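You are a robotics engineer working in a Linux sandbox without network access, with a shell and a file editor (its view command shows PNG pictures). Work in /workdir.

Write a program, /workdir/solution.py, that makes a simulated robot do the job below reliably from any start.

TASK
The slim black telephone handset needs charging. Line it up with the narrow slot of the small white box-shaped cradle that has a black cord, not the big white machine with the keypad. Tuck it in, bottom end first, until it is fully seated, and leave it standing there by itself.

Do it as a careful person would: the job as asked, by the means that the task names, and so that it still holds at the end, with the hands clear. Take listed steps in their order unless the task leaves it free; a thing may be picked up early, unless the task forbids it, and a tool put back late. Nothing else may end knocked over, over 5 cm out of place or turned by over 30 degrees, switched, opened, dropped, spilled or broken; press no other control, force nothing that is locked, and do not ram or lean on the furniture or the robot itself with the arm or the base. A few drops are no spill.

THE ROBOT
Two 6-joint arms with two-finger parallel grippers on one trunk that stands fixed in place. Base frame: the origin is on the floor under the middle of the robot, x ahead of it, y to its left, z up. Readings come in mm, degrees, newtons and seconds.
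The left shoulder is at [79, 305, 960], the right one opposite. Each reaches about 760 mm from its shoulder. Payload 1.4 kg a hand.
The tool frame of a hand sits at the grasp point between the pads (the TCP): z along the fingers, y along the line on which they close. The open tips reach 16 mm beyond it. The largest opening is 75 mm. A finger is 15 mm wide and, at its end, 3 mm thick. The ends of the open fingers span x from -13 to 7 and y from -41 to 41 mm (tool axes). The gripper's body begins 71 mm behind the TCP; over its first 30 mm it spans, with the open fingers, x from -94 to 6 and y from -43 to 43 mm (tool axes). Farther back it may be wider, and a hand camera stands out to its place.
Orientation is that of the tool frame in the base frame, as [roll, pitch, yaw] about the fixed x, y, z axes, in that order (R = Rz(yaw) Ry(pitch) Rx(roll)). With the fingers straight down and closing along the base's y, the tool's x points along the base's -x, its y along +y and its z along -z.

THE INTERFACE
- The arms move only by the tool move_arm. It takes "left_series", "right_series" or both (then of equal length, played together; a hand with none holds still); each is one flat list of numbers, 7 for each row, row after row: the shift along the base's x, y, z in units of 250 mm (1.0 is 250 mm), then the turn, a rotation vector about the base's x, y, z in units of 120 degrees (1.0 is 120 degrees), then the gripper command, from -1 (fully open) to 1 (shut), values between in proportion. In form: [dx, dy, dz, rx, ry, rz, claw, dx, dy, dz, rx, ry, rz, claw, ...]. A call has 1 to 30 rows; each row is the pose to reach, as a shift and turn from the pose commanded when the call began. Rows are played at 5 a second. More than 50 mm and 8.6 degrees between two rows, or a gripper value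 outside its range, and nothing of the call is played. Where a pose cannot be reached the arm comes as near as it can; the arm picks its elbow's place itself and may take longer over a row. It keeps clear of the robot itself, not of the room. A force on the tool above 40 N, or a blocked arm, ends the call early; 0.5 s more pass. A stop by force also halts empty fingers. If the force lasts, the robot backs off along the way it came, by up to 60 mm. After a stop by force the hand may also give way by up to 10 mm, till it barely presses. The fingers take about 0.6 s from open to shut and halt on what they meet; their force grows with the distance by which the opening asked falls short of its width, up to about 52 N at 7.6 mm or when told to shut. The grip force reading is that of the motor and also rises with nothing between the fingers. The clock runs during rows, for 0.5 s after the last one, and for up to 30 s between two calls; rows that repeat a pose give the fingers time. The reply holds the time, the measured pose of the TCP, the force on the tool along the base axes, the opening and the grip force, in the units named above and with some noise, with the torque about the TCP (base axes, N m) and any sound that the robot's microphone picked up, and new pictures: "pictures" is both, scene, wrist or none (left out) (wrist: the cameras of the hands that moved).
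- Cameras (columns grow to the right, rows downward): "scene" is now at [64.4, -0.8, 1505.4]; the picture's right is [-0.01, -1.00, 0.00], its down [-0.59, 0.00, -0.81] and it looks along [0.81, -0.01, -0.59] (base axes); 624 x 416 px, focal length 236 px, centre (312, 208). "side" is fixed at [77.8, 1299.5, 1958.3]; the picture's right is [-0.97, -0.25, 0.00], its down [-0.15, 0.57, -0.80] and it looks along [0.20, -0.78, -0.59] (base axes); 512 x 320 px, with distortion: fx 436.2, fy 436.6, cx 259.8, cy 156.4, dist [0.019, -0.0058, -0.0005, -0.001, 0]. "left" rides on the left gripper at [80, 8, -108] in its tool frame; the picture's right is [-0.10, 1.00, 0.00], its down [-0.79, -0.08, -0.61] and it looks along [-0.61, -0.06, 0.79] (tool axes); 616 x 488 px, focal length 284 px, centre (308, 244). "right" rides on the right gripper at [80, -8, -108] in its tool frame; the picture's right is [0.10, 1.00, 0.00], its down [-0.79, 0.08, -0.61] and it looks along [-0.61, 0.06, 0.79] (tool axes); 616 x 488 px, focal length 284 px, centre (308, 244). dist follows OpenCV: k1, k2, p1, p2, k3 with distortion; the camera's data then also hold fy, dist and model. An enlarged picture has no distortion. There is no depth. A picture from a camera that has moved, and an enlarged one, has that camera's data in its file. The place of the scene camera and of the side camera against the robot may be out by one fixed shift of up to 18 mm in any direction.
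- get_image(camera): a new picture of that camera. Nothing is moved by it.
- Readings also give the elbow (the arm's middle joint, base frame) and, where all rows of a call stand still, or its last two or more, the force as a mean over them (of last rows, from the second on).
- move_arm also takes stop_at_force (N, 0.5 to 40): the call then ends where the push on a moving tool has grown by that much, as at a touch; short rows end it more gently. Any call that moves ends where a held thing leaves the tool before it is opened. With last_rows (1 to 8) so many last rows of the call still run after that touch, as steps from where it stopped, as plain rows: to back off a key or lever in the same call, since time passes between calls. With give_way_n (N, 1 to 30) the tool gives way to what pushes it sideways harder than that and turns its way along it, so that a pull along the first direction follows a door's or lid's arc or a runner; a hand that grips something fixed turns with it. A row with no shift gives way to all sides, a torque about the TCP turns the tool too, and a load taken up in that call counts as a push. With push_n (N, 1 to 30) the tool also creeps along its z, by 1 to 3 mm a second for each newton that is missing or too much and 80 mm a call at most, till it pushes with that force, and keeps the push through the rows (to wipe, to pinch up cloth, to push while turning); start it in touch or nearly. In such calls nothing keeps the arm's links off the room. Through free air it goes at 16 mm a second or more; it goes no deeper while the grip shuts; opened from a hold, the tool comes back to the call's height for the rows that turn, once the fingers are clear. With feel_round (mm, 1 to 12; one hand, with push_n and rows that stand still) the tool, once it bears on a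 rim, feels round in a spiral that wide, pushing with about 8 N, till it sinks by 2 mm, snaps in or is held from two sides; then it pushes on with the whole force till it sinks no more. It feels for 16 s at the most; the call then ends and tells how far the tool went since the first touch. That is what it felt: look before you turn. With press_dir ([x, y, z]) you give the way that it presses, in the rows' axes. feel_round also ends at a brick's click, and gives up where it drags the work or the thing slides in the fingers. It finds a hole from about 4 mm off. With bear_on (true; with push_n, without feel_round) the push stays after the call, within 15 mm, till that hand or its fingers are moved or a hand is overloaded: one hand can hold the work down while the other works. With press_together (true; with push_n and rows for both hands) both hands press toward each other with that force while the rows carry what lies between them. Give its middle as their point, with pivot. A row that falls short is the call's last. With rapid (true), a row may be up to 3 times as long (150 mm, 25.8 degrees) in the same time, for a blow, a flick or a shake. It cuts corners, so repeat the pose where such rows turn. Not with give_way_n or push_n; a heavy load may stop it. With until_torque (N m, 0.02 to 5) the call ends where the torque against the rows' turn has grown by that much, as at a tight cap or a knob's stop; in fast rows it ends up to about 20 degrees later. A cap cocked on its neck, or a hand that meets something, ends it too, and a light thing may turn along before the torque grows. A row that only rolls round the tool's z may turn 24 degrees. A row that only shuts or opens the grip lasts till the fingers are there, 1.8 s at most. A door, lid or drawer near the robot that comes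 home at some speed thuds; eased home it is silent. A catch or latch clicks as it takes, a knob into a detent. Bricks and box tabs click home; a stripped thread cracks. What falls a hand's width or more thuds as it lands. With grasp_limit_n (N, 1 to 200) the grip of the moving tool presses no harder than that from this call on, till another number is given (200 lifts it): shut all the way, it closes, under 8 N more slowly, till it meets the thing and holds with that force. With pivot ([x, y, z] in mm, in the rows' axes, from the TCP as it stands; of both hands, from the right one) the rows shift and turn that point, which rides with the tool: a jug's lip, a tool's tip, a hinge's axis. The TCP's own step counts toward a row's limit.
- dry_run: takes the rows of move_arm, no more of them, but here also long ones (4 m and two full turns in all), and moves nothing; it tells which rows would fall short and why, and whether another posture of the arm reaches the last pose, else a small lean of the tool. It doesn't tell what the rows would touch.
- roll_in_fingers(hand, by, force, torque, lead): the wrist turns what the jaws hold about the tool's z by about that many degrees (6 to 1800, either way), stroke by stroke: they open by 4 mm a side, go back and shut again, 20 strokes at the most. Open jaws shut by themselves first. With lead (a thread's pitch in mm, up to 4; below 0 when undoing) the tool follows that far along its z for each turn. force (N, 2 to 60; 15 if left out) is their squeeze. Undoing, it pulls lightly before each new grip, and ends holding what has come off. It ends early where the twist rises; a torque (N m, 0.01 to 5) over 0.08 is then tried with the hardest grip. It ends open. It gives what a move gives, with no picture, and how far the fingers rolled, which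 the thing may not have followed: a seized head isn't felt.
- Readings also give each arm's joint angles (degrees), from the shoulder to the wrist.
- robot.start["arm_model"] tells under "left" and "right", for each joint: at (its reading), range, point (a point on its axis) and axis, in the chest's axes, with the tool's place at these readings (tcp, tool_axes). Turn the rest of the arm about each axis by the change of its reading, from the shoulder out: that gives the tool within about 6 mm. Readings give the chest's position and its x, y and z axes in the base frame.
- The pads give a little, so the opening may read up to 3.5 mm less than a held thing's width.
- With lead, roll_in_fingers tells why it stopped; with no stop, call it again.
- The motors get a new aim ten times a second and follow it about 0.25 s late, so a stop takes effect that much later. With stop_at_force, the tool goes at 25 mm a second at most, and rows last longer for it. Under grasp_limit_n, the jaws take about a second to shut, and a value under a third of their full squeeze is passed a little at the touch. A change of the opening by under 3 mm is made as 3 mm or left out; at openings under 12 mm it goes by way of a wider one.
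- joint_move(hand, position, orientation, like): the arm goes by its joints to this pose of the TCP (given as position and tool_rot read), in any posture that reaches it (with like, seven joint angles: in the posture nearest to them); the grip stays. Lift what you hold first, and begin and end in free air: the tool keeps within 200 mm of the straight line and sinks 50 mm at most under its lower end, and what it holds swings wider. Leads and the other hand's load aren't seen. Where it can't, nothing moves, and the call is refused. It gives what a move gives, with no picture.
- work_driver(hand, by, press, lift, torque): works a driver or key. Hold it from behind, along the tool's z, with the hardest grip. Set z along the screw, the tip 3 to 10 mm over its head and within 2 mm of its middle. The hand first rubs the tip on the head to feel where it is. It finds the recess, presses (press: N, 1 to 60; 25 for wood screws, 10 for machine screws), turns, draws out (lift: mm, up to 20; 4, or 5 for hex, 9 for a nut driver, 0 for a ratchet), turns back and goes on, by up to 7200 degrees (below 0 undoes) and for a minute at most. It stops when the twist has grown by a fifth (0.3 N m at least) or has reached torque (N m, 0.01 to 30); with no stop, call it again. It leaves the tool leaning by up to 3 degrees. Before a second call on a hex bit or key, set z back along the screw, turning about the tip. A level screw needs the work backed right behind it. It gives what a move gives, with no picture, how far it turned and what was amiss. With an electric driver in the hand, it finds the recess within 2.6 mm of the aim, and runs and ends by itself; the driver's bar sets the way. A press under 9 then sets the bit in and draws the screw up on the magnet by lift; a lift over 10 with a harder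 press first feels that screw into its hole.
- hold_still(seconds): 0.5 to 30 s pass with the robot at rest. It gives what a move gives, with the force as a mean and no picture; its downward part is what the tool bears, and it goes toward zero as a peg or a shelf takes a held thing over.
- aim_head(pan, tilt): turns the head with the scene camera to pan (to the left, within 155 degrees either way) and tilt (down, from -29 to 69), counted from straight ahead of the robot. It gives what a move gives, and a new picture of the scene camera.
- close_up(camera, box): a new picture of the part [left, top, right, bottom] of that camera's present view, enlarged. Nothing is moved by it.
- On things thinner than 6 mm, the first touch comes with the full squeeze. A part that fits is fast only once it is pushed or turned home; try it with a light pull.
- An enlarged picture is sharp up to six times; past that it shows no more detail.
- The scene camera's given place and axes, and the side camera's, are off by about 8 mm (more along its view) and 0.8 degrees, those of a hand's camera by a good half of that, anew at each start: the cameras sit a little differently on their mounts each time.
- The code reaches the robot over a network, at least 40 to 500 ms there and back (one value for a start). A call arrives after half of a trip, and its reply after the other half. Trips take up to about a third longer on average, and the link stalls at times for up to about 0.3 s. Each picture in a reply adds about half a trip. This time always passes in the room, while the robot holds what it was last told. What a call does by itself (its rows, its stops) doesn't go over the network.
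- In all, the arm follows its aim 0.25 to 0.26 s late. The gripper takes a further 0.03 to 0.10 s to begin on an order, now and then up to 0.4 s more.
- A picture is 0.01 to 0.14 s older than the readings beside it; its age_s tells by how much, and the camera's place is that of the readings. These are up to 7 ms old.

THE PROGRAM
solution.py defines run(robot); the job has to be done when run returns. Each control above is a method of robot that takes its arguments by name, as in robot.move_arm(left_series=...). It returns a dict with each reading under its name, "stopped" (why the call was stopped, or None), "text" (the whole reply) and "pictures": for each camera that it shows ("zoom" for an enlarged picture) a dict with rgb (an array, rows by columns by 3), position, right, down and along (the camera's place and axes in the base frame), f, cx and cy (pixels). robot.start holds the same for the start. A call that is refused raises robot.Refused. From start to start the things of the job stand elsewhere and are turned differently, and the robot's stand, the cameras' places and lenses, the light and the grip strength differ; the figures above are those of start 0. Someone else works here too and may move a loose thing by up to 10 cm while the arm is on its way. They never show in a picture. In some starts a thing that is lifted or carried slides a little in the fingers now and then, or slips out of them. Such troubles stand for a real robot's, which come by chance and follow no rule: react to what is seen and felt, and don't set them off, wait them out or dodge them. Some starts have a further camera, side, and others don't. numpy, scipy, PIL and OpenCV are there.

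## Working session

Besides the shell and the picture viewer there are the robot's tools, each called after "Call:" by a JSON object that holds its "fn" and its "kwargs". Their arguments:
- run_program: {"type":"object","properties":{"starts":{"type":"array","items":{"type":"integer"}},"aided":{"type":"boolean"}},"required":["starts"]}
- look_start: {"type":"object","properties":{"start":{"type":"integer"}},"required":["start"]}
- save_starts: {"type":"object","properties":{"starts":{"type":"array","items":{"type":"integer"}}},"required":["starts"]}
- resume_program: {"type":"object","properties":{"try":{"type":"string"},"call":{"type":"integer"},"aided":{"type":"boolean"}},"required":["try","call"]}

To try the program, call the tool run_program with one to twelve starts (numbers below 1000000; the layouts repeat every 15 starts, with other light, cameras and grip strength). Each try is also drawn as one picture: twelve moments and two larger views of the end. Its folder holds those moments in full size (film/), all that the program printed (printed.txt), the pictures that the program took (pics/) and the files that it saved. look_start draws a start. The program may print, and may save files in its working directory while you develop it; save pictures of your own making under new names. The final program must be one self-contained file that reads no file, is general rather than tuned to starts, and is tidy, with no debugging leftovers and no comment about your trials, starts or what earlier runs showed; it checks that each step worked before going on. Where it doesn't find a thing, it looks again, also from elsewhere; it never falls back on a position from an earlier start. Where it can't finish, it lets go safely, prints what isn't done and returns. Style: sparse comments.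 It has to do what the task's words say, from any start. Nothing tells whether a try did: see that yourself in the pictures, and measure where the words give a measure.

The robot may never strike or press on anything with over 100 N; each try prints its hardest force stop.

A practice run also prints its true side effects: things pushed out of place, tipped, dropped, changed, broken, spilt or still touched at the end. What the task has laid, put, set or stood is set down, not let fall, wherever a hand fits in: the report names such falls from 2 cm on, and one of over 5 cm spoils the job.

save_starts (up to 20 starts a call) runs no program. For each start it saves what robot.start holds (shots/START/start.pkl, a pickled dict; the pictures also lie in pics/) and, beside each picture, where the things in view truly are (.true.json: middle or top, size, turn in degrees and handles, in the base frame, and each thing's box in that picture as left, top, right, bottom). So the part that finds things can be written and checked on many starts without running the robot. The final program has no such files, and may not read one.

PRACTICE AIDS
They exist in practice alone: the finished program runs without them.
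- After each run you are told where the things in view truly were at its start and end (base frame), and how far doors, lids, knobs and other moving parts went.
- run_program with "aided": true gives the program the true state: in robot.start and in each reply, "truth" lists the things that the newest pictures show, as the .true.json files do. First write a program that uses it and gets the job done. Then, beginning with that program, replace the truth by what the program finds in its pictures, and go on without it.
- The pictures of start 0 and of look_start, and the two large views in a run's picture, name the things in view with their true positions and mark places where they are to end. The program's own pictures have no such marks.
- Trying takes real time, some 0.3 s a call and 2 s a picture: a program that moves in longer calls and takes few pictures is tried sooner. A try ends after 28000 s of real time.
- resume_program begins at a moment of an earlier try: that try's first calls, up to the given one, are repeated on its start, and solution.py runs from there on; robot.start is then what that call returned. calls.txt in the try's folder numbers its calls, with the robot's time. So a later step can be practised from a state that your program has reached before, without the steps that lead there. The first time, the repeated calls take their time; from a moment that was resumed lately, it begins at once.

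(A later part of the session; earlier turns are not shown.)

```bash
cd /workdir && ls && cat build.sh && wc -l src/*.py && cat src/a_geom.py src/b_kin.py src/d_arm.py
```

```text
__pycache__
build.sh
data.py
devlog.py
exp1.py
exp2.py
exp3.py
exp4.py
exp5.py
kin.py
lib.py
mont.py
pics
rep.py
runs
shots
solution.py
src
start0
summ.py
t1.py
t10.py
t11.py
t12.py
t13.py
t14.py
t15.py
t16.py
t17.py
t18.py
t19.py
t2.py
t20.py
t21.py
t22.py
t23.py
t24.py
t25.py
t26.py
t27.py
t28.py
t29.py
t3.py
t30.py
t31.py
t32.py
t33.py
t34.py
t35.py
t4.py
t5.py
t6.py
t7.py
t8.py
t9.py
trk.py
vis.py
#!/bin/sh
cd /workdir
cat src/*.py > lib.py; echo 'def note(*a): pass' >> lib.py
if [ "$1" = final ]; then cat src/*.py | grep -v "^ *note(" > solution.py; else cat src/*.py devlog.py > solution.py; fi
python3 -m py_compile solution.py && wc -l solution.py
  123 src/a_geom.py
   50 src/b_kin.py
  238 src/c_vision.py
  123 src/d_arm.py
   63 src/e_eyes.py
  117 src/e_space.py
  372 src/f_job.py
 1086 total
"""Stand the black telephone handset in its small white charging cradle."""
import contextlib
import itertools

import cv2
import numpy as np
from numpy.linalg import inv, norm
from scipy import ndimage
from scipy.spatial.transform import Rotation

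UP = np.array([0.0, 0.0, 1.0])
OPEN, SHUT = -1.0, 1.0
COUNTER = 915.0                            # height of the counter top
CLEAR = COUNTER + 235                      # a hand this high passes over all that stands there
RIM, FLOOR = 40.0, 12.0                    # of the slot, over the cradle's base
LIFT = 85.0
LENS = np.array([80.0, 0.0, -108.0])       # a hand's camera, in the tool frame
PLAY = np.array([0.2, 0.65, 0.5, 0.65, 0.35, 0.3])   # degrees that friction holds each joint back
SURE = 0.75                                # share of an outline that must be seen to trust it
CELL = 60
ROUNDS = 8


def unit(v):
    v = np.asarray(v, float)
    return v / np.maximum(np.linalg.norm(v, axis=-1, keepdims=True), 1e-9)


def turn(rotvec):
    return Rotation.from_rotvec(rotvec, degrees=True).as_matrix()


def rotvec(R):
    return Rotation.from_matrix(R).as_rotvec(degrees=True)


def pose(R, p):
    """4x4 poses from rotations and positions, broadcast over leading axes."""
    R, p = np.asarray(R, float), np.asarray(p, float)
    T = np.zeros(np.broadcast_shapes(R.shape[:-2], p.shape[:-1]) + (4, 4))
    T[..., :3, :3], T[..., :3, 3], T[..., 3, 3] = R, p, 1
    return T


def shifted(T, d):
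    return pose(T[..., :3, :3], T[..., :3, 3] + d)


def apply(T, points):
    return points @ np.swapaxes(T[..., :3, :3], -1, -2) + T[..., None, :3, 3]


def at(T, point):
    return T[..., :3, :3] @ point + T[..., :3, 3]


def yawed(angle):
    return pose(turn(np.multiply.outer(angle, UP)), np.zeros(3))


def nudged(T, change, pivot):
    """T shifted by the first three values of change and turned about the pivot by the last three."""
    R = turn(change[..., 3:])
    return pose(R, pivot - R @ pivot + change[..., :3]) @ T


def tilt(T):
    return np.degrees(np.arccos(np.clip(T[..., 2, 2], -1, 1)))


def offsets(A, B):
    """Shifts and rotation vectors that lead from the poses A to the poses B."""
    return B[..., :3, 3] - A[..., :3, 3], rotvec(B[..., :3, :3] @ np.swapaxes(A[..., :3, :3], -1, -2))


def between(A, B, s):
    shift, twist = offsets(A, B)
    return pose(turn(np.outer(s, twist)) @ A[:3, :3], A[:3, 3] + np.outer(s, shift))


def pointing(azimuth, dip):
    """Tool rotation with level jaws and the fingers dipping below the horizon."""
    a, d = np.radians(azimuth), np.radians(dip)
    z = np.array([np.cos(a) * np.cos(d), np.sin(a) * np.cos(d), -np.sin(d)])
    y = np.array([-np.sin(a), np.cos(a), 0])
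    return np.c_[np.cross(y, z), y, z]


def heading(v):
    return np.degrees(np.arctan2(v[1], v[0]))


def gap(points, a, b):
    """Distance of points from the segments a-b."""
    ab = b - a
    s = np.clip(((points - a) * ab).sum(-1) / np.maximum((ab * ab).sum(-1), 1e-9), 0, 1)
    return np.linalg.norm(points - a - s[..., None] * ab, axis=-1)


def backed(tools, distance):
    return shifted(tools, -distance * unit(np.cross(tools[..., :3, 1], UP)))


def before(tools, distance):
    """Poses on the way in, which slants down by 45 degrees or as steeply as the fingers."""
    fingers = tools[..., :3, 2]
    slant = unit(unit(fingers * (1, 1, 0)) - UP)
    return shifted(tools, -distance * np.where(fingers[..., 2:] < slant[..., 2:], fingers, slant))


def aloft(tool):
    return shifted(tool, max(CLEAR - min(tool[2, 3], at(tool, LENS)[2]), 0) * UP)


def level(T, point=np.zeros(3)):
    """T stood upright about one of its points."""
    R = yawed(heading(T[:3, 0]))[:3, :3]
    return pose(R, at(T, point) - R @ point)


def alike(T, other):
    """T or T turned half round its own axis, whichever is nearer to the other."""
    return T if T[:3, 0] @ other[:3, 0] > 0 else T @ yawed(180)
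class Kinematics:
    def __init__(self, start, side):
        model = start["arm_model"][side]
        axes, origin = np.array(start["chest axes"]), np.array(start["chest position"])
        self.used = [i for i, a in enumerate(model["axis"]) if np.linalg.norm(a) > 0.5]
        self.zero = np.array(model["at"])[self.used]
        self.low, self.high = np.array(model["range"])[self.used].T + [(3, 3, 20, 3, 5, 3), (-3, -3, -5, -3, -5, -3)]
        self.points = np.array(model["point"])[self.used] @ axes + origin
        self.axes = unit(np.array(model["axis"])[self.used] @ axes)
        self.tool = pose(turn(rotvec((np.array(model["tool_axes"]) @ axes).T)),
                         np.array(model["tcp"]) @ axes + origin)

    def forward(self, q):
        """Tool poses, joint points and joint axes for rows of joint angles."""
        T = np.tile(np.eye(4), (len(q), 1, 1))
        points, axes = [], []
        for i, (p, a) in enumerate(zip(self.points, self.axes)):
            points.append(T[:, :3, :3] @ p + T[:, :3, 3])
            axes.append(T[:, :3, :3] @ a)
            R = turn((q[:, i] - self.zero[i])[:, None] * a)
            T = T @ pose(R, p - R @ p)
        return T @ self.tool, np.stack(points, 1), np.stack(axes, 1)

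    def solve(self, goals, seed=None):
        """Joint angles, and the degrees left to the nearest limit (below 0: out of reach)."""
        shape, goals = goals.shape[:-2], goals.reshape(-1, 4, 4)
        q = np.tile([0.0, 30, 90, 0, 90, 0], (len(goals), 1))
        q[:, 0] = self.axes[0, 2] * np.degrees(np.arctan2(*(goals[:, :2, 3] - self.points[0, :2]).T[::-1]))
        if seed is not None:
            q[:] = np.clip(seed, self.low, self.high)
        miss, busy = np.zeros(len(goals)), np.arange(len(goals))
        for _ in range(30):
            T, points, axes = self.forward(q[busy])
            twist = np.radians(rotvec(goals[busy, :3, :3] @ T[:, :3, :3].transpose(0, 2, 1)))
            error = np.c_[goals[busy, :3, 3] - T[:, :3, 3], 200 * twist]
            miss[busy] = np.linalg.norm(error, axis=1)
            J = np.concatenate([np.cross(axes, T[:, None, :3, 3] - points), 200 * axes], 2)
            push = (J @ error[..., None])[..., 0]
            J[(q[busy] <= self.low) & (push < 0) | (q[busy] >= self.high) & (push > 0)] = 0
            damping = np.multiply.outer(50 + 250 * miss[busy], np.eye(6))
            step = np.degrees(np.linalg.solve(J @ J.transpose(0, 2, 1) + damping, J @ error[..., None]))[..., 0]
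            step *= np.minimum(1, 25 / np.maximum(np.abs(step).max(1, keepdims=True), 1e-9))
            q[busy] = np.clip(q[busy] + step, self.low, self.high)
            busy = busy[miss[busy] > 0.2]
            if not len(busy):
                break
        room = np.minimum(q - self.low, self.high - q).min(1)
        return q.reshape(shape + (6,)), np.where(miss < 2, room, -miss).reshape(shape)




class Setback(Exception):
    """A step didn't work; the job starts over from a fresh look."""


class Arm:
    def __init__(self, job, side):
        self.job, self.side, self.claw = job, side, OPEN
        self.sign = 1 if side == "left" else -1
        self.kinematics = Kinematics(job.state, side)
        self.rest = pose(pointing(0, 40), (340, 380 * self.sign, 1200))
        self.parked = self.raised = False
        self.play, self.way = PLAY, np.zeros(6)

    def reading(self, name):
        return self.job.state[f"{self.side}_{name}"]

    @property
    def pose(self):
        R = Rotation.from_euler("xyz", self.reading("tool_rot"), degrees=True).as_matrix()
        return pose(R, self.reading("position"))

    @property
    def joints(self):
        return np.array(self.reading("joint angles"))[self.kinematics.used]

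    @property
    def holding(self):
        return self.claw == SHUT and self.reading("grip_width") > 15

    @property
    def low(self):
        return (aloft(self.pose) - self.pose)[2, 3] > 15

    def room(self, goals):
        return self.kinematics.solve(goals)[1]

    def skeleton(self, tools):
        """Balls (x, y, z, radius) along the arm and hand for each of the tool poses."""
        joints = self.kinematics.forward(self.kinematics.solve(tools)[0])[1]
        hand = apply(tools, np.array([(-44, 0, -86), (0, 0, 0), (0, 0, -108), LENS]))
        chain = np.dstack([np.concatenate([joints[:, 1:5], hand], 1),
                           np.tile([45, 45, 40, 40, 55, 35, 20, 20], (len(tools), 1))])
        return np.concatenate([chain[:, :-1] + s * np.diff(chain, axis=1) for s in (0.25, 0.5, 0.75, 1)], 1)

    def path(self, goal):
        """Joint angles along the line to the goal, as near to it as the joints allow."""
        origin = self.kinematics.forward(self.joints[None])[0]
        line = origin @ inv(self.pose) @ between(self.pose, goal, np.linspace(0, 1, 9)[1:])
        return np.r_[self.joints[None], self.kinematics.solve(line, self.joints)[0]]

    def move(self, goal, speed=100, wait=0, split=True):
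        """Ease to the goal, with a lead for the friction of each joint that turns back."""
        path, held = self.path(goal), self.holding
        way = np.where(np.ptp(path, axis=0) > 0.4 * self.play, np.sign(path[-1] - path[-2]), self.way)
        tools = self.kinematics.forward(path)[0]
        shift, twist = offsets(tools[:-1], tools[1:])
        steps = np.max([norm(shift, axis=1), 6 * norm(twist, axis=1), 3 * abs(np.diff(path, axis=0)).max(1)], axis=0)
        length = np.r_[0, np.cumsum(steps + 1e-3)]
        if length[-1] > 750 and split:
            self.move(tools[4], speed, split=False)
            return self.move(goal, speed, wait, split=False)
        count = int(np.clip(np.ceil(5 * length[-1] / speed), 2, 30 - wait))
        progress = np.r_[0.5 - 0.5 * np.cos(np.pi * np.arange(1, count + 1) / count), np.ones(wait)]
        angles = np.array([np.interp(progress * length[-1], length, joint) for joint in path.T]).T
        lead = np.outer(progress, self.play * (way - self.way))
        shift, twist = offsets(tools[0], self.kinematics.forward(angles + lead)[0])
        reply = self.send(np.c_[shift / 250, twist / 120, np.full(len(shift), self.claw)])
        short = np.clip(path[-1] - self.joints, -1, 1)
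        self.play, self.way = np.clip(self.play + 0.08 * short * (way - self.way), 0.6 * PLAY, 2.2 * PLAY), way
        self.parked = False
        note('move', self.side, (self.pose - tools[-1])[:3, 3] - (goal - tools[-1])[:3, 3], norm(tools[-1][:3, 3] - goal[:3, 3]), self.joints, self.play * 10)
        if held and not self.holding:
            raise Setback("the handset slipped out of the fingers")
        if reply["stopped"]:
            raise Setback(f"the {self.side} arm stopped: {reply['stopped']}")

    def send(self, rows):
        reply = self.job.robot.move_arm(**{f"{self.side}_series": np.ravel(rows).tolist()})
        self.job.state.update(reply)
        return reply

    def settle(self, goal, tolerance, speed=60, tries=3):
        for _ in range(tries):
            self.move(goal, speed)
            if norm(goal[:3, 3] - self.pose[:3, 3]) < tolerance:
                break

    def lower(self, goal):
        """Sink toward the goal in short steps, till it is reached or something bears the hand."""
        pressed = 0.0
        while pressed < 9 and self.pose[2, 3] > goal[2, 3] + 2:
            height = self.pose[2, 3] - goal[2, 3]
            self.move(shifted(goal, (height - 6) * UP), 30)
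            sunk = height - self.pose[2, 3] + goal[2, 3]
            pressed = pressed + 6 - sunk if sunk < 3 else 0.0

    def set_claw(self, claw):
        self.claw = claw
        self.send([[0.0] * 6 + [claw]] * 5)

    def rise(self):
        """Get above everything on the counter."""
        if not self.raised:
            if self.pose[2, 3] < 990:
                self.move(shifted(self.pose, (1000 - self.pose[2, 3]) * UP))
            x, y, _ = self.pose[:3, 3]
            self.move(pose(self.rest[:3, :3], (max(x, 330), y, self.rest[2, 3])), 150)
            self.raised = True
        elif self.low:
            self.move(aloft(self.pose))

    def travel(self, goal):
        self.rise()
        self.move(aloft(goal), 150)
        self.move(goal, wait=2)

    def park(self):
        if not self.parked:
            self.rise()
            self.move(self.rest, 150)
            self.parked = True
```

```bash
cd /workdir && cat src/f_job.py
```

```text
class Job:
    def __init__(self, robot):
        self.robot, self.state = robot, dict(robot.start)
        self.arms = [Arm(self, side) for side in ("left", "right")]
        self.cameras = {name: Camera(robot, name) for name in ("scene", "left", "right")}
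        self.head = self.cameras["scene"]
        self.handset = self.cradle = self.space = None
        self.hand = self.helper = self.grip = None
        self.stations, self.engaged = [], False

    def hands(self):
        return [(HAND, arm.pose, 15) for arm in self.arms]

    def park(self):
        for arm in self.arms:
            arm.park()

    def aim_head(self, pan):
        self.head.view = View(self.robot.aim_head(pan=pan, tilt=44)["pictures"]["scene"])

    def lookouts(self):
        """Cameras aimed at the counter: first that of the head, then those of the hands."""
        self.aim_head(-3)
        yield self.head
        for arm in self.arms[::-1]:
            arm.travel(pose(pointing(-15 * arm.sign, 70), (400, 190 * arm.sign, 1190)))
            self.cameras[arm.side].look()
            yield self.cameras[arm.side]
            arm.park()

    def search(self, camera):
        """The handset and the cradle as this camera sees them, each None if it isn't found."""
        views = [camera.zoom(np.array([590, y, 980.0]), 215) for y in (-130, 190)]
        cells = cells_about((600, 30), 420, [-8])
        cells = cells[abs(cells[:, 0] - 600) <= 240]
        handset = camera.locate(HANDSET, views, STANDING, cells, self.hands())
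        blockers = self.hands() + ([] if handset is None else [(HANDSET, handset, 2)])
        cradle = camera.locate(CRADLE, views, CRADLE_TURNS, cells, blockers)
        if handset is None and cradle is not None:
            handset = camera.locate(HANDSET, views, STANDING, cells, blockers + [(CRADLE_HULL, cradle, 0)])
        return handset, cradle

    def survey(self):
        """Find the handset, the cradle and the free space on the counter."""
        self.park()
        known = None
        for camera in self.lookouts():
            handset, cradle = self.search(camera)
            if cradle is not None and known is None:
                known = level(cradle)
            if cradle is not None and handset is not None:
                break
        else:
            raise Setback(f"the {'cradle' if known is None else 'handset'} isn't in sight")
        handset = camera.grounded(handset, cradle[2, 3])
        if camera is not self.head:
            handset = alike(known, cradle) @ inv(cradle) @ handset
        if tilt(handset) < 10:
            handset = level(handset)
        self.park()
        views = []
        for pan in (-3, 38):
            self.aim_head(pan)
            views.append(self.head.zoom(np.array([560, 90, 960.0]), 330))
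        points = relief(*views, known[2, 3], [(HANDSET, handset, 15)])
        note('relief', points.astype('float16'))
        self.space = Space(points)
        self.handset, self.cradle = (shifted(T, (COUNTER - known[2, 3]) * UP) for T in (handset, known))
        note('survey', self.handset, self.cradle)

    def plan(self):
        """Choose an arm and a grip; return the place to put the handset first, or None for the cradle."""
        arm, self.grip, place, direct = Planner(self.arms, self.space).plan(self.handset, self.cradle)
        self.hand, self.helper = self.arms[arm], self.arms[1 - arm]
        if self.lying:
            self.grip = shifted(self.grip, 7 * self.handset[2, :3])
        if direct:
            self.cradle = alike(self.cradle, place)
        return None if direct else place

    @property
    def lying(self):
        return tilt(self.handset) > 45

    def grasp_pose(self, back=0.0):
        return before(self.handset @ self.grip, back)

    def refit(self, surveyed):
        """Tell by the hand's own camera where the hand will meet the handset."""
        view, palm = self.cameras[self.hand.side].look(), [(PALM, self.hand.pose, 2)]
        guesses = [self.handset] + [shifted(surveyed, z * UP) for z in (-15, 0, 15)]
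        T = HANDSET.fit([view], [T @ yawed(angle) for T in guesses for angle in (0, 180)], (12, 12, 3, 5),
                        (3, 1.5, 0.8), palm, self.grip_point, 3000)
        note('refit', T, HANDSET.support(view, T, palm), HANDSET.tint(view, T, palm))
        if HANDSET.trust(view, T, palm) < SURE:
            raise Setback("the handset isn't where it was")
        self.handset = shifted(self.handset, at(T, self.grip_point) - at(self.handset, self.grip_point))

    def pick_up(self):
        hand, surveyed = self.hand, self.handset
        hand.travel(self.grasp_pose(140))
        self.engaged = True
        self.refit(surveyed)
        for back in (70, 15, 0, 0):
            hand.settle(self.grasp_pose(back), 4, tries=3)
            self.refit(surveyed)
            miss = (inv(hand.pose) @ self.grasp_pose())[:3, 3]
            if (abs(miss) < (8, 4, 8)).all():
                break
        hand.set_claw(SHUT)
        width = 28 if abs(self.grip[1, 1]) > 0.5 else 50
        if abs(hand.reading("grip_width") - width - 1) > 7:
            raise Setback("the fingers didn't get a proper hold")
        self.handset = self.held() if self.lying else level(self.held(), self.grip_point)
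        self.cradle[2, 3] = underside(self.handset)
        self.lift()

    def lift(self):
        """Raise the handset's foot well over the cradle's rim, however it slides in the fingers."""
        for _ in range(4):
            missing = self.cradle[2, 3] + LIFT - underside(self.held())
            if missing < 15:
                return
            self.hand.settle(shifted(self.hand.pose, missing * UP), 12, tries=2)
            self.check_hold()
        raise Setback("the handset can't be lifted clear")

    def check_hold(self):
        view, palm, held = self.cameras[self.hand.side].look(), [(PALM, self.hand.pose, 2)], self.held()
        starts = [shifted(held, -slide * held[:3, 2]) @ yawed(angle) for slide in (0, 15, 30, 45) for angle in (0, 180)]
        T = HANDSET.fit([view], starts, (4, 6, 2, 2), (3, 1.5, 0.8), palm, self.grip_point, 1500)
        slide = (held - T)[:3, 3] @ held[:3, 2]
        note('hold', T, HANDSET.support(view, T, palm), HANDSET.tint(view, T, palm), slide)
        if HANDSET.trust(view, T, palm) > SURE and slide > 8:
            self.grip = shifted(self.grip, slide * UP)

    @property
    def grip_point(self):
        return self.grip[:3, 3]

    def held(self):
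        return self.hand.pose @ inv(self.grip)

    def over_slot(self, height):
        """The tool's pose with the handset upright and its foot that high over the cradle's base."""
        return shifted(self.cradle, height * UP) @ self.grip

    def choose_stations(self):
        """Two poses from which the free hand's camera sees the slot, clear of the working arm."""
        arm, target = self.helper, at(self.cradle, RIM * UP)
        options = np.array(list(itertools.product(range(90, 166, 5), (21, 25, 30), (420, 490, 560),
                                                  (-32, -16, 0, 16, 32))), float)
        side, rise, distance, swing = options.T
        sights = np.array([pointing(arm.sign * a, -b)[:, 2] for a, b in zip(side, rise)])
        R = np.array([pointing(a, b) for a, b in zip(arm.sign * side + 180 + swing, rise + 15)])
        tools = pose(R, target + distance[:, None] * sights - R @ LENS)
        room = arm.room(tools)
        top = self.over_slot(LIFT)
        working = self.hand.skeleton(np.array([top, self.over_slot(FLOOR), backed(top, 70)])).reshape(-1, 4)[:, :3]
        usable = (room > 2) & (tools[:, 2, 3] > CLEAR)
        for i in np.flatnonzero(usable):
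            usable[i] = (gap(working, target, at(tools[i], LENS)).min() > 45
                         and norm(arm.skeleton(tools[i, None])[0, :, None, :3] - working, axis=-1).min() > 200)
        if not usable.any():
            raise Setback("the free hand can't get a view of the cradle")
        ease = np.where(usable, 0.4 * np.minimum(room, 20) - 0.02 * distance - 0.1 * abs(swing), -np.inf)
        first = np.argmax(ease - 0.8 * side)
        apart = abs(side - side[first])
        second = np.argmax(ease + np.minimum(apart, 45))
        self.stations = [Station(tools[first]), Station(tools[second])]
        note('stations', options[first], options[second], room[first], room[second], apart[second])

    def go_to_station(self):
        self.helper.rise()
        self.helper.move(self.stations[0].tool, 130, wait=2)
        self.cameras[self.helper.side].look()

    def handset_now(self):
        return self.held() if self.hand.holding else self.handset

    def find_cradle(self):
        camera = self.cameras[self.helper.side]
        views, cells = [camera.zoom(at(self.cradle, RIM * UP), 210)], cells_about(self.cradle[:3, 3], 120)
        for stances in (turned_like(self.cradle, (-7, 0, 7)), CRADLE_TURNS):
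            T = camera.locate(CRADLE, views, stances, cells, [(HAND, self.hand.pose, 0)])
            if T is not None:
                self.stations[0].cradle = alike(T, self.cradle)
                return
        raise Setback("the cradle isn't where it was")

    def cradle_view(self):
        """A close view from the present station, with its camera placed in the cradle's own frame."""
        camera, station = self.cameras[self.helper.side], self.stations[0]
        for search in (station.cradle is None, True):
            if search:
                self.find_cradle()
            T = station.cradle
            frame = T @ inv(self.cradle)
            blockers = [(HAND, frame @ self.hand.pose, 5), (HANDSET, frame @ self.handset_now(), 4)]
            view = camera.zoom(at(T, 102 * UP), 122)
            T = CRADLE.fit([view], [T, T], (6, 3, 1.5, 2), (1.6, 0.8, 0.5), blockers, first=500)
            note('cradle_view', camera.name, T, CRADLE.support(view, T, blockers))
            if CRADLE.support(view, T, blockers) > (SURE if search else 0.88):
                station.cradle, view.T = T, inv(T) @ view.T
                return view
        raise Setback("the cradle can't be made out")

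    def sight_roughly(self):
        """Tell from one wide view where the cradle is against the handset in the hand."""
        self.find_cradle()
        view, cradle = self.cameras[self.helper.side].view, self.stations[0].cradle
        starts = [self.held(), cradle @ inv(self.cradle) @ self.held()] * 2
        blockers = [(PALM, self.helper.pose, 2), (CRADLE_HULL, cradle, 0)]
        handset = HANDSET.fit([view], starts, (15, 15, 4, 4), (5, 2.5, 1.2), blockers, first=3000)
        note('rough', cradle, handset, HANDSET.support(view, handset, blockers))
        offset = inv(cradle) @ handset
        if abs(rotvec(cradle[:3, :3] @ self.cradle[:3, :3].T)[2]) > 10:
            self.cradle = level(cradle)
        self.cradle[:3, 3] += at(self.held(), self.grip_point) - at(self.cradle @ offset, self.grip_point)

    def measure(self):
        """The handset's pose in the cradle's frame, from two sides."""
        frame = inv(self.cradle)
        guess = frame @ self.handset_now()
        blockers = [(CRADLE_HULL, np.eye(4), 0) if guess[2, 3] < RIM - 5 else (CRADLE, np.eye(4), 0),
                    (HAND, frame @ self.hand.pose, 3)]
        views = [self.cradle_view()]
        self.stations.reverse()
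        self.go_to_station()
        views.append(self.cradle_view())
        starts = [guess, guess @ yawed(180)]
        for spread in ((5, 5, 3, 3), (15, 12, 4, 4)):
            T = HANDSET.fit(views, starts * 2, spread, (3, 1.5, 0.7), blockers, first=2000)
            support = [HANDSET.support(view, T, blockers) for view in views]
            starts.append(T)
            if min(support) > 0.85:
                break
        note('measure', T, guess, support)
        if np.mean(support) < 0.6:
            raise Setback("the handset can't be made out over the cradle")
        return alike(T, guess)

    def track(self):
        """Measure, and correct the hold and the cradle's place so that they agree with it."""
        T = self.measure()
        tool = self.hand.pose
        self.cradle[:3, 3] += tool[:3, 3] - at(self.cradle @ T, self.grip_point)
        self.grip = inv(self.cradle @ T) @ tool
        return T

    def convey(self, goal):
        """Bring the handset to the tool pose, no higher than it takes to pass over what stands in the way."""
        way = shifted(between(self.hand.pose, goal, np.linspace(0, 1, 9)), (COUNTER - self.cradle[2, 3]) * UP)
        for height in (0, 50, 100, 150):
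            tools = shifted(way, height * UP)
            handset = np.insert(apply(tools @ inv(self.grip), SPINE), 3, 25, axis=2)
            clear = self.space.clearance(np.concatenate([self.hand.skeleton(tools), handset], 1))
            if clear.min() >= min(10, clear[0], clear[-1]):
                break
        note('convey', height, clear)
        if height:
            self.hand.move(shifted(self.hand.pose, height * UP))
            self.hand.move(shifted(goal, height * UP), 80)
        self.hand.settle(goal, 8, 80, tries=2)

    def carry(self):
        for _ in range(3):
            self.helper.park()
            self.convey(self.over_slot(LIFT))
            self.choose_stations()
            self.go_to_station()
            self.sight_roughly()
            if norm((self.over_slot(LIFT) - self.hand.pose)[:2, 3]) < 45:
                return
        raise Setback("the handset didn't get over the cradle")

    def line_up(self):
        for _ in range(6):
            self.hand.settle(self.over_slot(RIM + 22), 3, 40, tries=2)
            T = self.track()
            turned = rotvec(T[:3, :3])
            if norm(T[:2, 3]) < 5 and norm(turned[:2]) < 2.5 and abs(turned[2]) < 4:
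                return

    def seat(self):
        for _ in range(5):
            self.line_up()
            self.hand.lower(self.over_slot(FLOOR - 12))
            note('depth', inv(self.cradle) @ self.held())
            if (self.held() - self.cradle)[2, 3] < FLOOR + 7:
                return
            T = self.track()
            if T[2, 3] < FLOOR + 9 and tilt(T) < 3.5:
                return
            self.hand.move(shifted(self.hand.pose, (RIM + 30 - T[2, 3]) * UP), 40)
        raise Setback("the handset doesn't go into the slot")

    def set_down(self, place):
        place = shifted(place, (self.cradle[2, 3] - underside(place)) * UP)
        self.convey(shifted(place, LIFT * UP) @ self.grip)
        self.hand.settle(shifted(place, 35 * UP) @ self.grip, 5, 40, tries=2)
        self.hand.lower(shifted(place, -70 * UP) @ self.grip)
        self.release()

    def release(self):
        self.handset = self.held()
        self.hand.set_claw(OPEN)
        self.withdraw()

    def withdraw(self):
        self.hand.move(before(self.hand.pose, 70), 50)
        self.hand.move(shifted(before(self.hand.pose, 40), 40 * UP))
        self.engaged = False

    def seated(self):
        T = self.measure()
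        return abs(T[2, 3] - FLOOR) < 5 and norm(T[:2, 3]) < 10 and tilt(T) < 6

    def already_seated(self):
        if self.lying or norm((self.handset - self.cradle)[:2, 3]) > 35:
            return False
        self.handset = shifted(self.cradle, FLOOR * UP)
        self.choose_stations()
        self.go_to_station()
        seated = self.seated()
        self.helper.park()
        return seated

    def attempt(self):
        """One round from a fresh look; true if the handset stands seated at its end."""
        self.survey()
        halfway = self.plan()
        if halfway is None and self.already_seated():
            return True
        self.pick_up()
        if halfway is not None:
            self.set_down(halfway)
            return False
        self.carry()
        self.seat()
        self.release()
        return self.seated()

    def let_go(self):
        """Put the handset back where it was taken from, if it is still held, and get the hand clear."""
        if self.engaged and self.hand.holding:
            self.helper.park()
            self.lift()
            self.set_down(self.handset)
        elif self.engaged:
            self.release()


def run(robot):
    job, done = Job(robot), False
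    for _ in range(ROUNDS):
        try:
            job.let_go()
            done = done or job.attempt()
            if done:
                job.park()
                break
        except (Setback, robot.Refused) as setback:
            print(f"Setback: {setback}.")
            note('setback', str(setback))
    else:
        with contextlib.suppress(Setback, robot.Refused):
            job.let_go()
            job.park()
    print("The handset stands in its cradle." if done else "Not done: the handset isn't seated in its cradle.")
```

```bash
cd /workdir && cat src/e_space.py src/e_eyes.py
```

```text
def relief(a, b, level, blockers):
    """Points on the counter and on what stands there, from the parallax between two views."""
    along = unit((b.eye - a.eye) * (1, 1, 0))
    v, u = np.mgrid[-380:380:2.0, -580:580:2.0]
    grid = (600, 130, level) + u[..., None] * along + v[..., None] * np.cross(UP, along)
    layers = [view.sample(np.dstack([16 * np.sqrt(smooth(view.rgb, 0.6)), view.uncovered(blockers)]), view.project(grid))
              for view in (a, b)]
    inside = ndimage.minimum_filter(a.inside(a.project(grid)) & b.inside(b.project(grid)), 9)
    seen = inside & (np.minimum(layers[0][..., 3], layers[1][..., 3]) > 0.99)
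    first, second = (layer[..., :3].astype(np.uint8) for layer in layers)
    greys = [np.where(seen, image[..., 1], 110) for image in (first, second)]
    flow = cv2.DISOpticalFlow_create(cv2.DISOPTICAL_FLOW_PRESET_MEDIUM).calc(*greys, None)
    rows, columns = 8 * np.argwhere(seen[::8, ::8]).T
    marks = np.c_[columns, rows].astype(np.float32)
    warp = cv2.findHomography(marks + flow[rows, columns], marks, cv2.RANSAC, 0.4)[0]
    if warp is None:
        raise Setback("the counter can't be made out")
    matcher = cv2.StereoSGBM_create(-16, 32, 5, P1=600, P2=3000, disp12MaxDiff=1, uniquenessRatio=8,
                                    speckleWindowSize=150, speckleRange=1, mode=cv2.STEREO_SGBM_MODE_HH)
    second = cv2.warpPerspective(second, warp, seen.shape[::-1])
    second[~seen] = first[~seen]
    parallax = ndimage.median_filter(matcher.compute(first, second) / 8 * seen, 7)
    points = grid + (parallax / (norm(b.eye - a.eye) + parallax))[..., None] * (a.eye - grid)
    return points[ndimage.minimum_filter(inside, 15)] + (COUNTER - level) * UP


class Space:
    """The free space over the counter, in cubes of 10 mm."""

    def __init__(self, points):
        self.corner = np.array([150, -550, COUNTER - 15])
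        count = np.histogramdd((points - self.corner) / 10, [range(81), range(126), range(36)])[0]
        solid = count[..., ::-1].cumsum(2)[..., ::-1] >= 6
        solid[..., :4] = solid[..., 4:5]
        self.distance = 10 * ndimage.distance_transform_edt(~solid)
        bare = ndimage.uniform_filter(1.0 * (count[..., :3].sum(2) > 10), 5) > 0.6
        self.room = np.minimum(10 * ndimage.distance_transform_edt(bare), self.distance[..., 0])

    def clearance(self, balls):
        """How far the balls (x, y, z, radius) keep from all that stands on the counter."""
        cubes = np.moveaxis((balls[..., :3] - self.corner) / 10 - 0.5, -1, 0)
        return (ndimage.map_coordinates(self.distance, cubes, order=1, mode="nearest") - balls[..., 3]).min(-1)

    def places(self, stance):
        """Poses of the handset in this stance, wherever the counter has room for it."""
        spots = np.c_[self.corner[:2] + 40 * np.argwhere(self.room[::4, ::4] > 60) + 5]
        T = shifted(yawed(np.arange(0, 360, 15))[:, None] @ stance, np.c_[spots, np.full(len(spots), COUNTER)])
        cubes = np.moveaxis((apply(T, SPINE) - self.corner)[..., :2] / 10 - 0.5, -1, 0)
        return T[ndimage.map_coordinates(self.room, cubes, order=1).min(-1) > 55]


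def side_grip(side, dip):
    """A hold on the standing handset, as near to its middle as the camera under the hand allows."""
    R = pointing(side, dip)
    return pose(R, np.clip(65 - (R @ LENS)[2], 115, 135) * UP)


SIDES = (0, 90, 180, 270)
SIDE_GRIPS = np.array([side_grip(side, dip) for side in SIDES for dip in (-10, 0, 6, 12, 18, 24, 30)])
TOP_GRIPS = np.array([end @ pose(pointing(side, dip), height * UP) for end in (np.eye(4), END_OVER_END)
                      for side in SIDES for dip in (-40, -30, -15, 0) for height in (35, 80, 125)])
GRIPS = np.r_[SIDE_GRIPS, TOP_GRIPS]


class Planner:
    """Chooses arm and grip, and a place to put the handset first if no one grip serves from here to the cradle."""

    def __init__(self, arms, space):
        self.arms, self.space = arms, space

    def ease(self, places):
        """The degrees or millimetres to spare for each arm, place and grip, in taking and in putting down."""
        tools, lying = places[:, None] @ GRIPS, tilt(places)[:, None] > 45
        sound = ((lying | (np.arange(len(GRIPS)) < len(SIDE_GRIPS))) & (abs(tools[..., 2, 1]) < 0.45)
                 & (tools[..., 2, 2] < np.where(lying, -0.7, 0.2)))
        margin = np.broadcast_to(np.where(lying, 0.5, 1), sound.shape)[..., None]
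        probes = [tools, backed(tools, -20 * margin), backed(tools, 25 * margin), shifted(tools, (LIFT + 10) * margin * UP)]
        table = np.array([np.where(sound, 25.0, 0)] * 2)
        for row, arm in zip(table, self.arms):
            for probe in probes:
                row[row > 0] = np.minimum(row[row > 0], arm.room(probe[row > 0]))
            for back in (0, 70, 140):
                balls = arm.skeleton(before(tools[row > 0], back))
                row[row > 0] = np.minimum(row[row > 0], self.space.clearance(balls))
        return np.where(tools[..., 2, 2] < 0.05, table, 0), table

    def halfway_places(self, handset):
        stances = [np.eye(4)]
        if tilt(handset) > 45:
            stances.append(max((fallen(side, 90) for side in SIDES), key=lambda T: T[2, :3] @ handset[2, :3]))
        return np.concatenate([self.space.places(stance) for stance in stances])

    def plan(self, handset, cradle):
        """The arm's index, the grip, where the handset goes next, and whether that is the cradle."""
        places = shifted(cradle, FLOOR * UP) @ yawed(np.array([0, 180]))
        pick, (take, put) = self.ease(handset[None])[0], self.ease(places)
        if np.minimum(pick, put).max() <= 6:
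            places = np.r_[places, self.halfway_places(handset)]
            take, put = self.ease(places)
        tools, direct = handset @ GRIPS, np.arange(len(places)) < 2
        shift, twist = offsets(handset, places)
        comfort = (25 * abs(GRIPS[:, 1, 1]) - 35 * tools[:, 2, 2] - 0.1 * abs(GRIPS[:, 2, 3] - 80)
                   - (~direct * (0.04 * norm(shift, axis=1) + 0.05 * norm(twist, axis=1)))[:, None])
        for enough in (6, 0.5):
            worth = np.where(direct, 25.0, 0)
            for _ in range(4):
                ease = np.minimum(np.minimum(pick, put), worth[:, None])
                if ease.max() > enough:
                    merit = np.where(ease > enough, ease + worth[:, None] + comfort, -np.inf)
                    arm, place, grip = np.unravel_index(np.argmax(merit), merit.shape)
                    note('plan', arm, _, places[place], inv(GRIPS[grip])[:3, 3], tools[grip, :3, 2], ease[arm, place, grip])
                    return arm, GRIPS[grip], places[place], direct[place]
                onward = np.minimum(put, worth[:, None]).max(1, keepdims=True)
                worth = np.maximum(worth, np.minimum(take, onward).max((0, 2)))
        raise Setback("no arm can take the handset to the cradle")


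class Camera:
    def __init__(self, robot, name):
        self.robot, self.name = robot, name
        self.view = None

    def look(self):
        self.view = View(self.robot.get_image(camera=self.name)["pictures"][self.name])
        return self.view

    def zoom(self, centre, radius):
        """An enlarged view of a ball about the centre."""
        size = self.view.size
        uv = self.view.project(centre + radius * np.r_[np.eye(3), -np.eye(3)] @ self.view.T[:3, :3].T)
        low, high = np.clip(uv.min(0), 0, size), np.clip(uv.max(0), 0, size)
        span = size * np.clip(((high - low) / size).max(), 1 / 6, 0.98)
        corner = np.clip((low + high - span) / 2, 0, size - span)
        box = [int(v) for v in np.r_[corner, corner + span]]
        return View(self.robot.close_up(camera=self.name, box=box)["pictures"]["zoom"])

    def locate(self, shape, views, stances, cells, blockers=()):
        """Scan the views for the thing, and return the likely pose that a close look confirms best."""
        hull, mistakable = (CRADLE_HULL, (0, 90)) if shape is CRADLE else (shape, (0,))
        depth, lean = (8, 0.6) if self.name == "scene" else (25, 3)
        found = [(score, T, view) for view in views for score, T in hull.scan(view, stances, cells, blockers)]
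        likely = []
        for (_, T, view), angle in itertools.product(sorted(found, key=lambda item: -item[0])[:6], mistakable):
            T = hull.fit([view], [T @ yawed(angle)], (depth, 5, lean, 6), (hull.coarse, 2, 1.1), blockers, first=600)
            likely.append((shape.support(view, T, blockers) * min(shape.tint(view, T, blockers), 0.6), T))
        tried = []
        for _, T in sorted(likely, key=lambda item: -item[0]):
            if all(norm(T[:3, 3] - other[:3, 3]) > 15 for _, other in tried):
                view = self.zoom(at(T, shape.middle), shape.radius + 25)
                starts = [T, T @ yawed(180)] * 2 if shape is HANDSET else [T, T]
                T = shape.fit([view], starts, (0.6 * depth, 5, lean, 7), (2, 1, 0.6), blockers)
                tried.append((shape.trust(view, T, blockers), T))
                note('locate', self.name, shape is HANDSET, T, shape.support(view, T, blockers), shape.tint(view, T, blockers))
                if tried[-1][0] > 0.9 or len(tried) == 3:
                    break
        support, T = max(tried, key=lambda item: item[0], default=(0, None))
        return T if support > SURE else None

    def grounded(self, T, height):
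        """The handset's pose moved along the line of sight till it rests at the given height."""
        sight = T[:3, 3] - self.view.eye
        return shifted(T, sight * (height - underside(T)) / sight[2])


def turned_like(T, angles):
    return pose(T[:3, :3], np.zeros(3)) @ yawed(np.array(angles))


def cells_about(point, reach, heights=(-30, 0, 30)):
    steps = np.arange(-reach, reach + 1, CELL)
    return np.r_[point[:2], COUNTER] + np.array(list(itertools.product(steps, steps, heights)))


class Station:
    """A pose of the free hand, and where its camera last saw the cradle from there."""

    def __init__(self, tool):
        self.tool, self.cradle = tool, None
```

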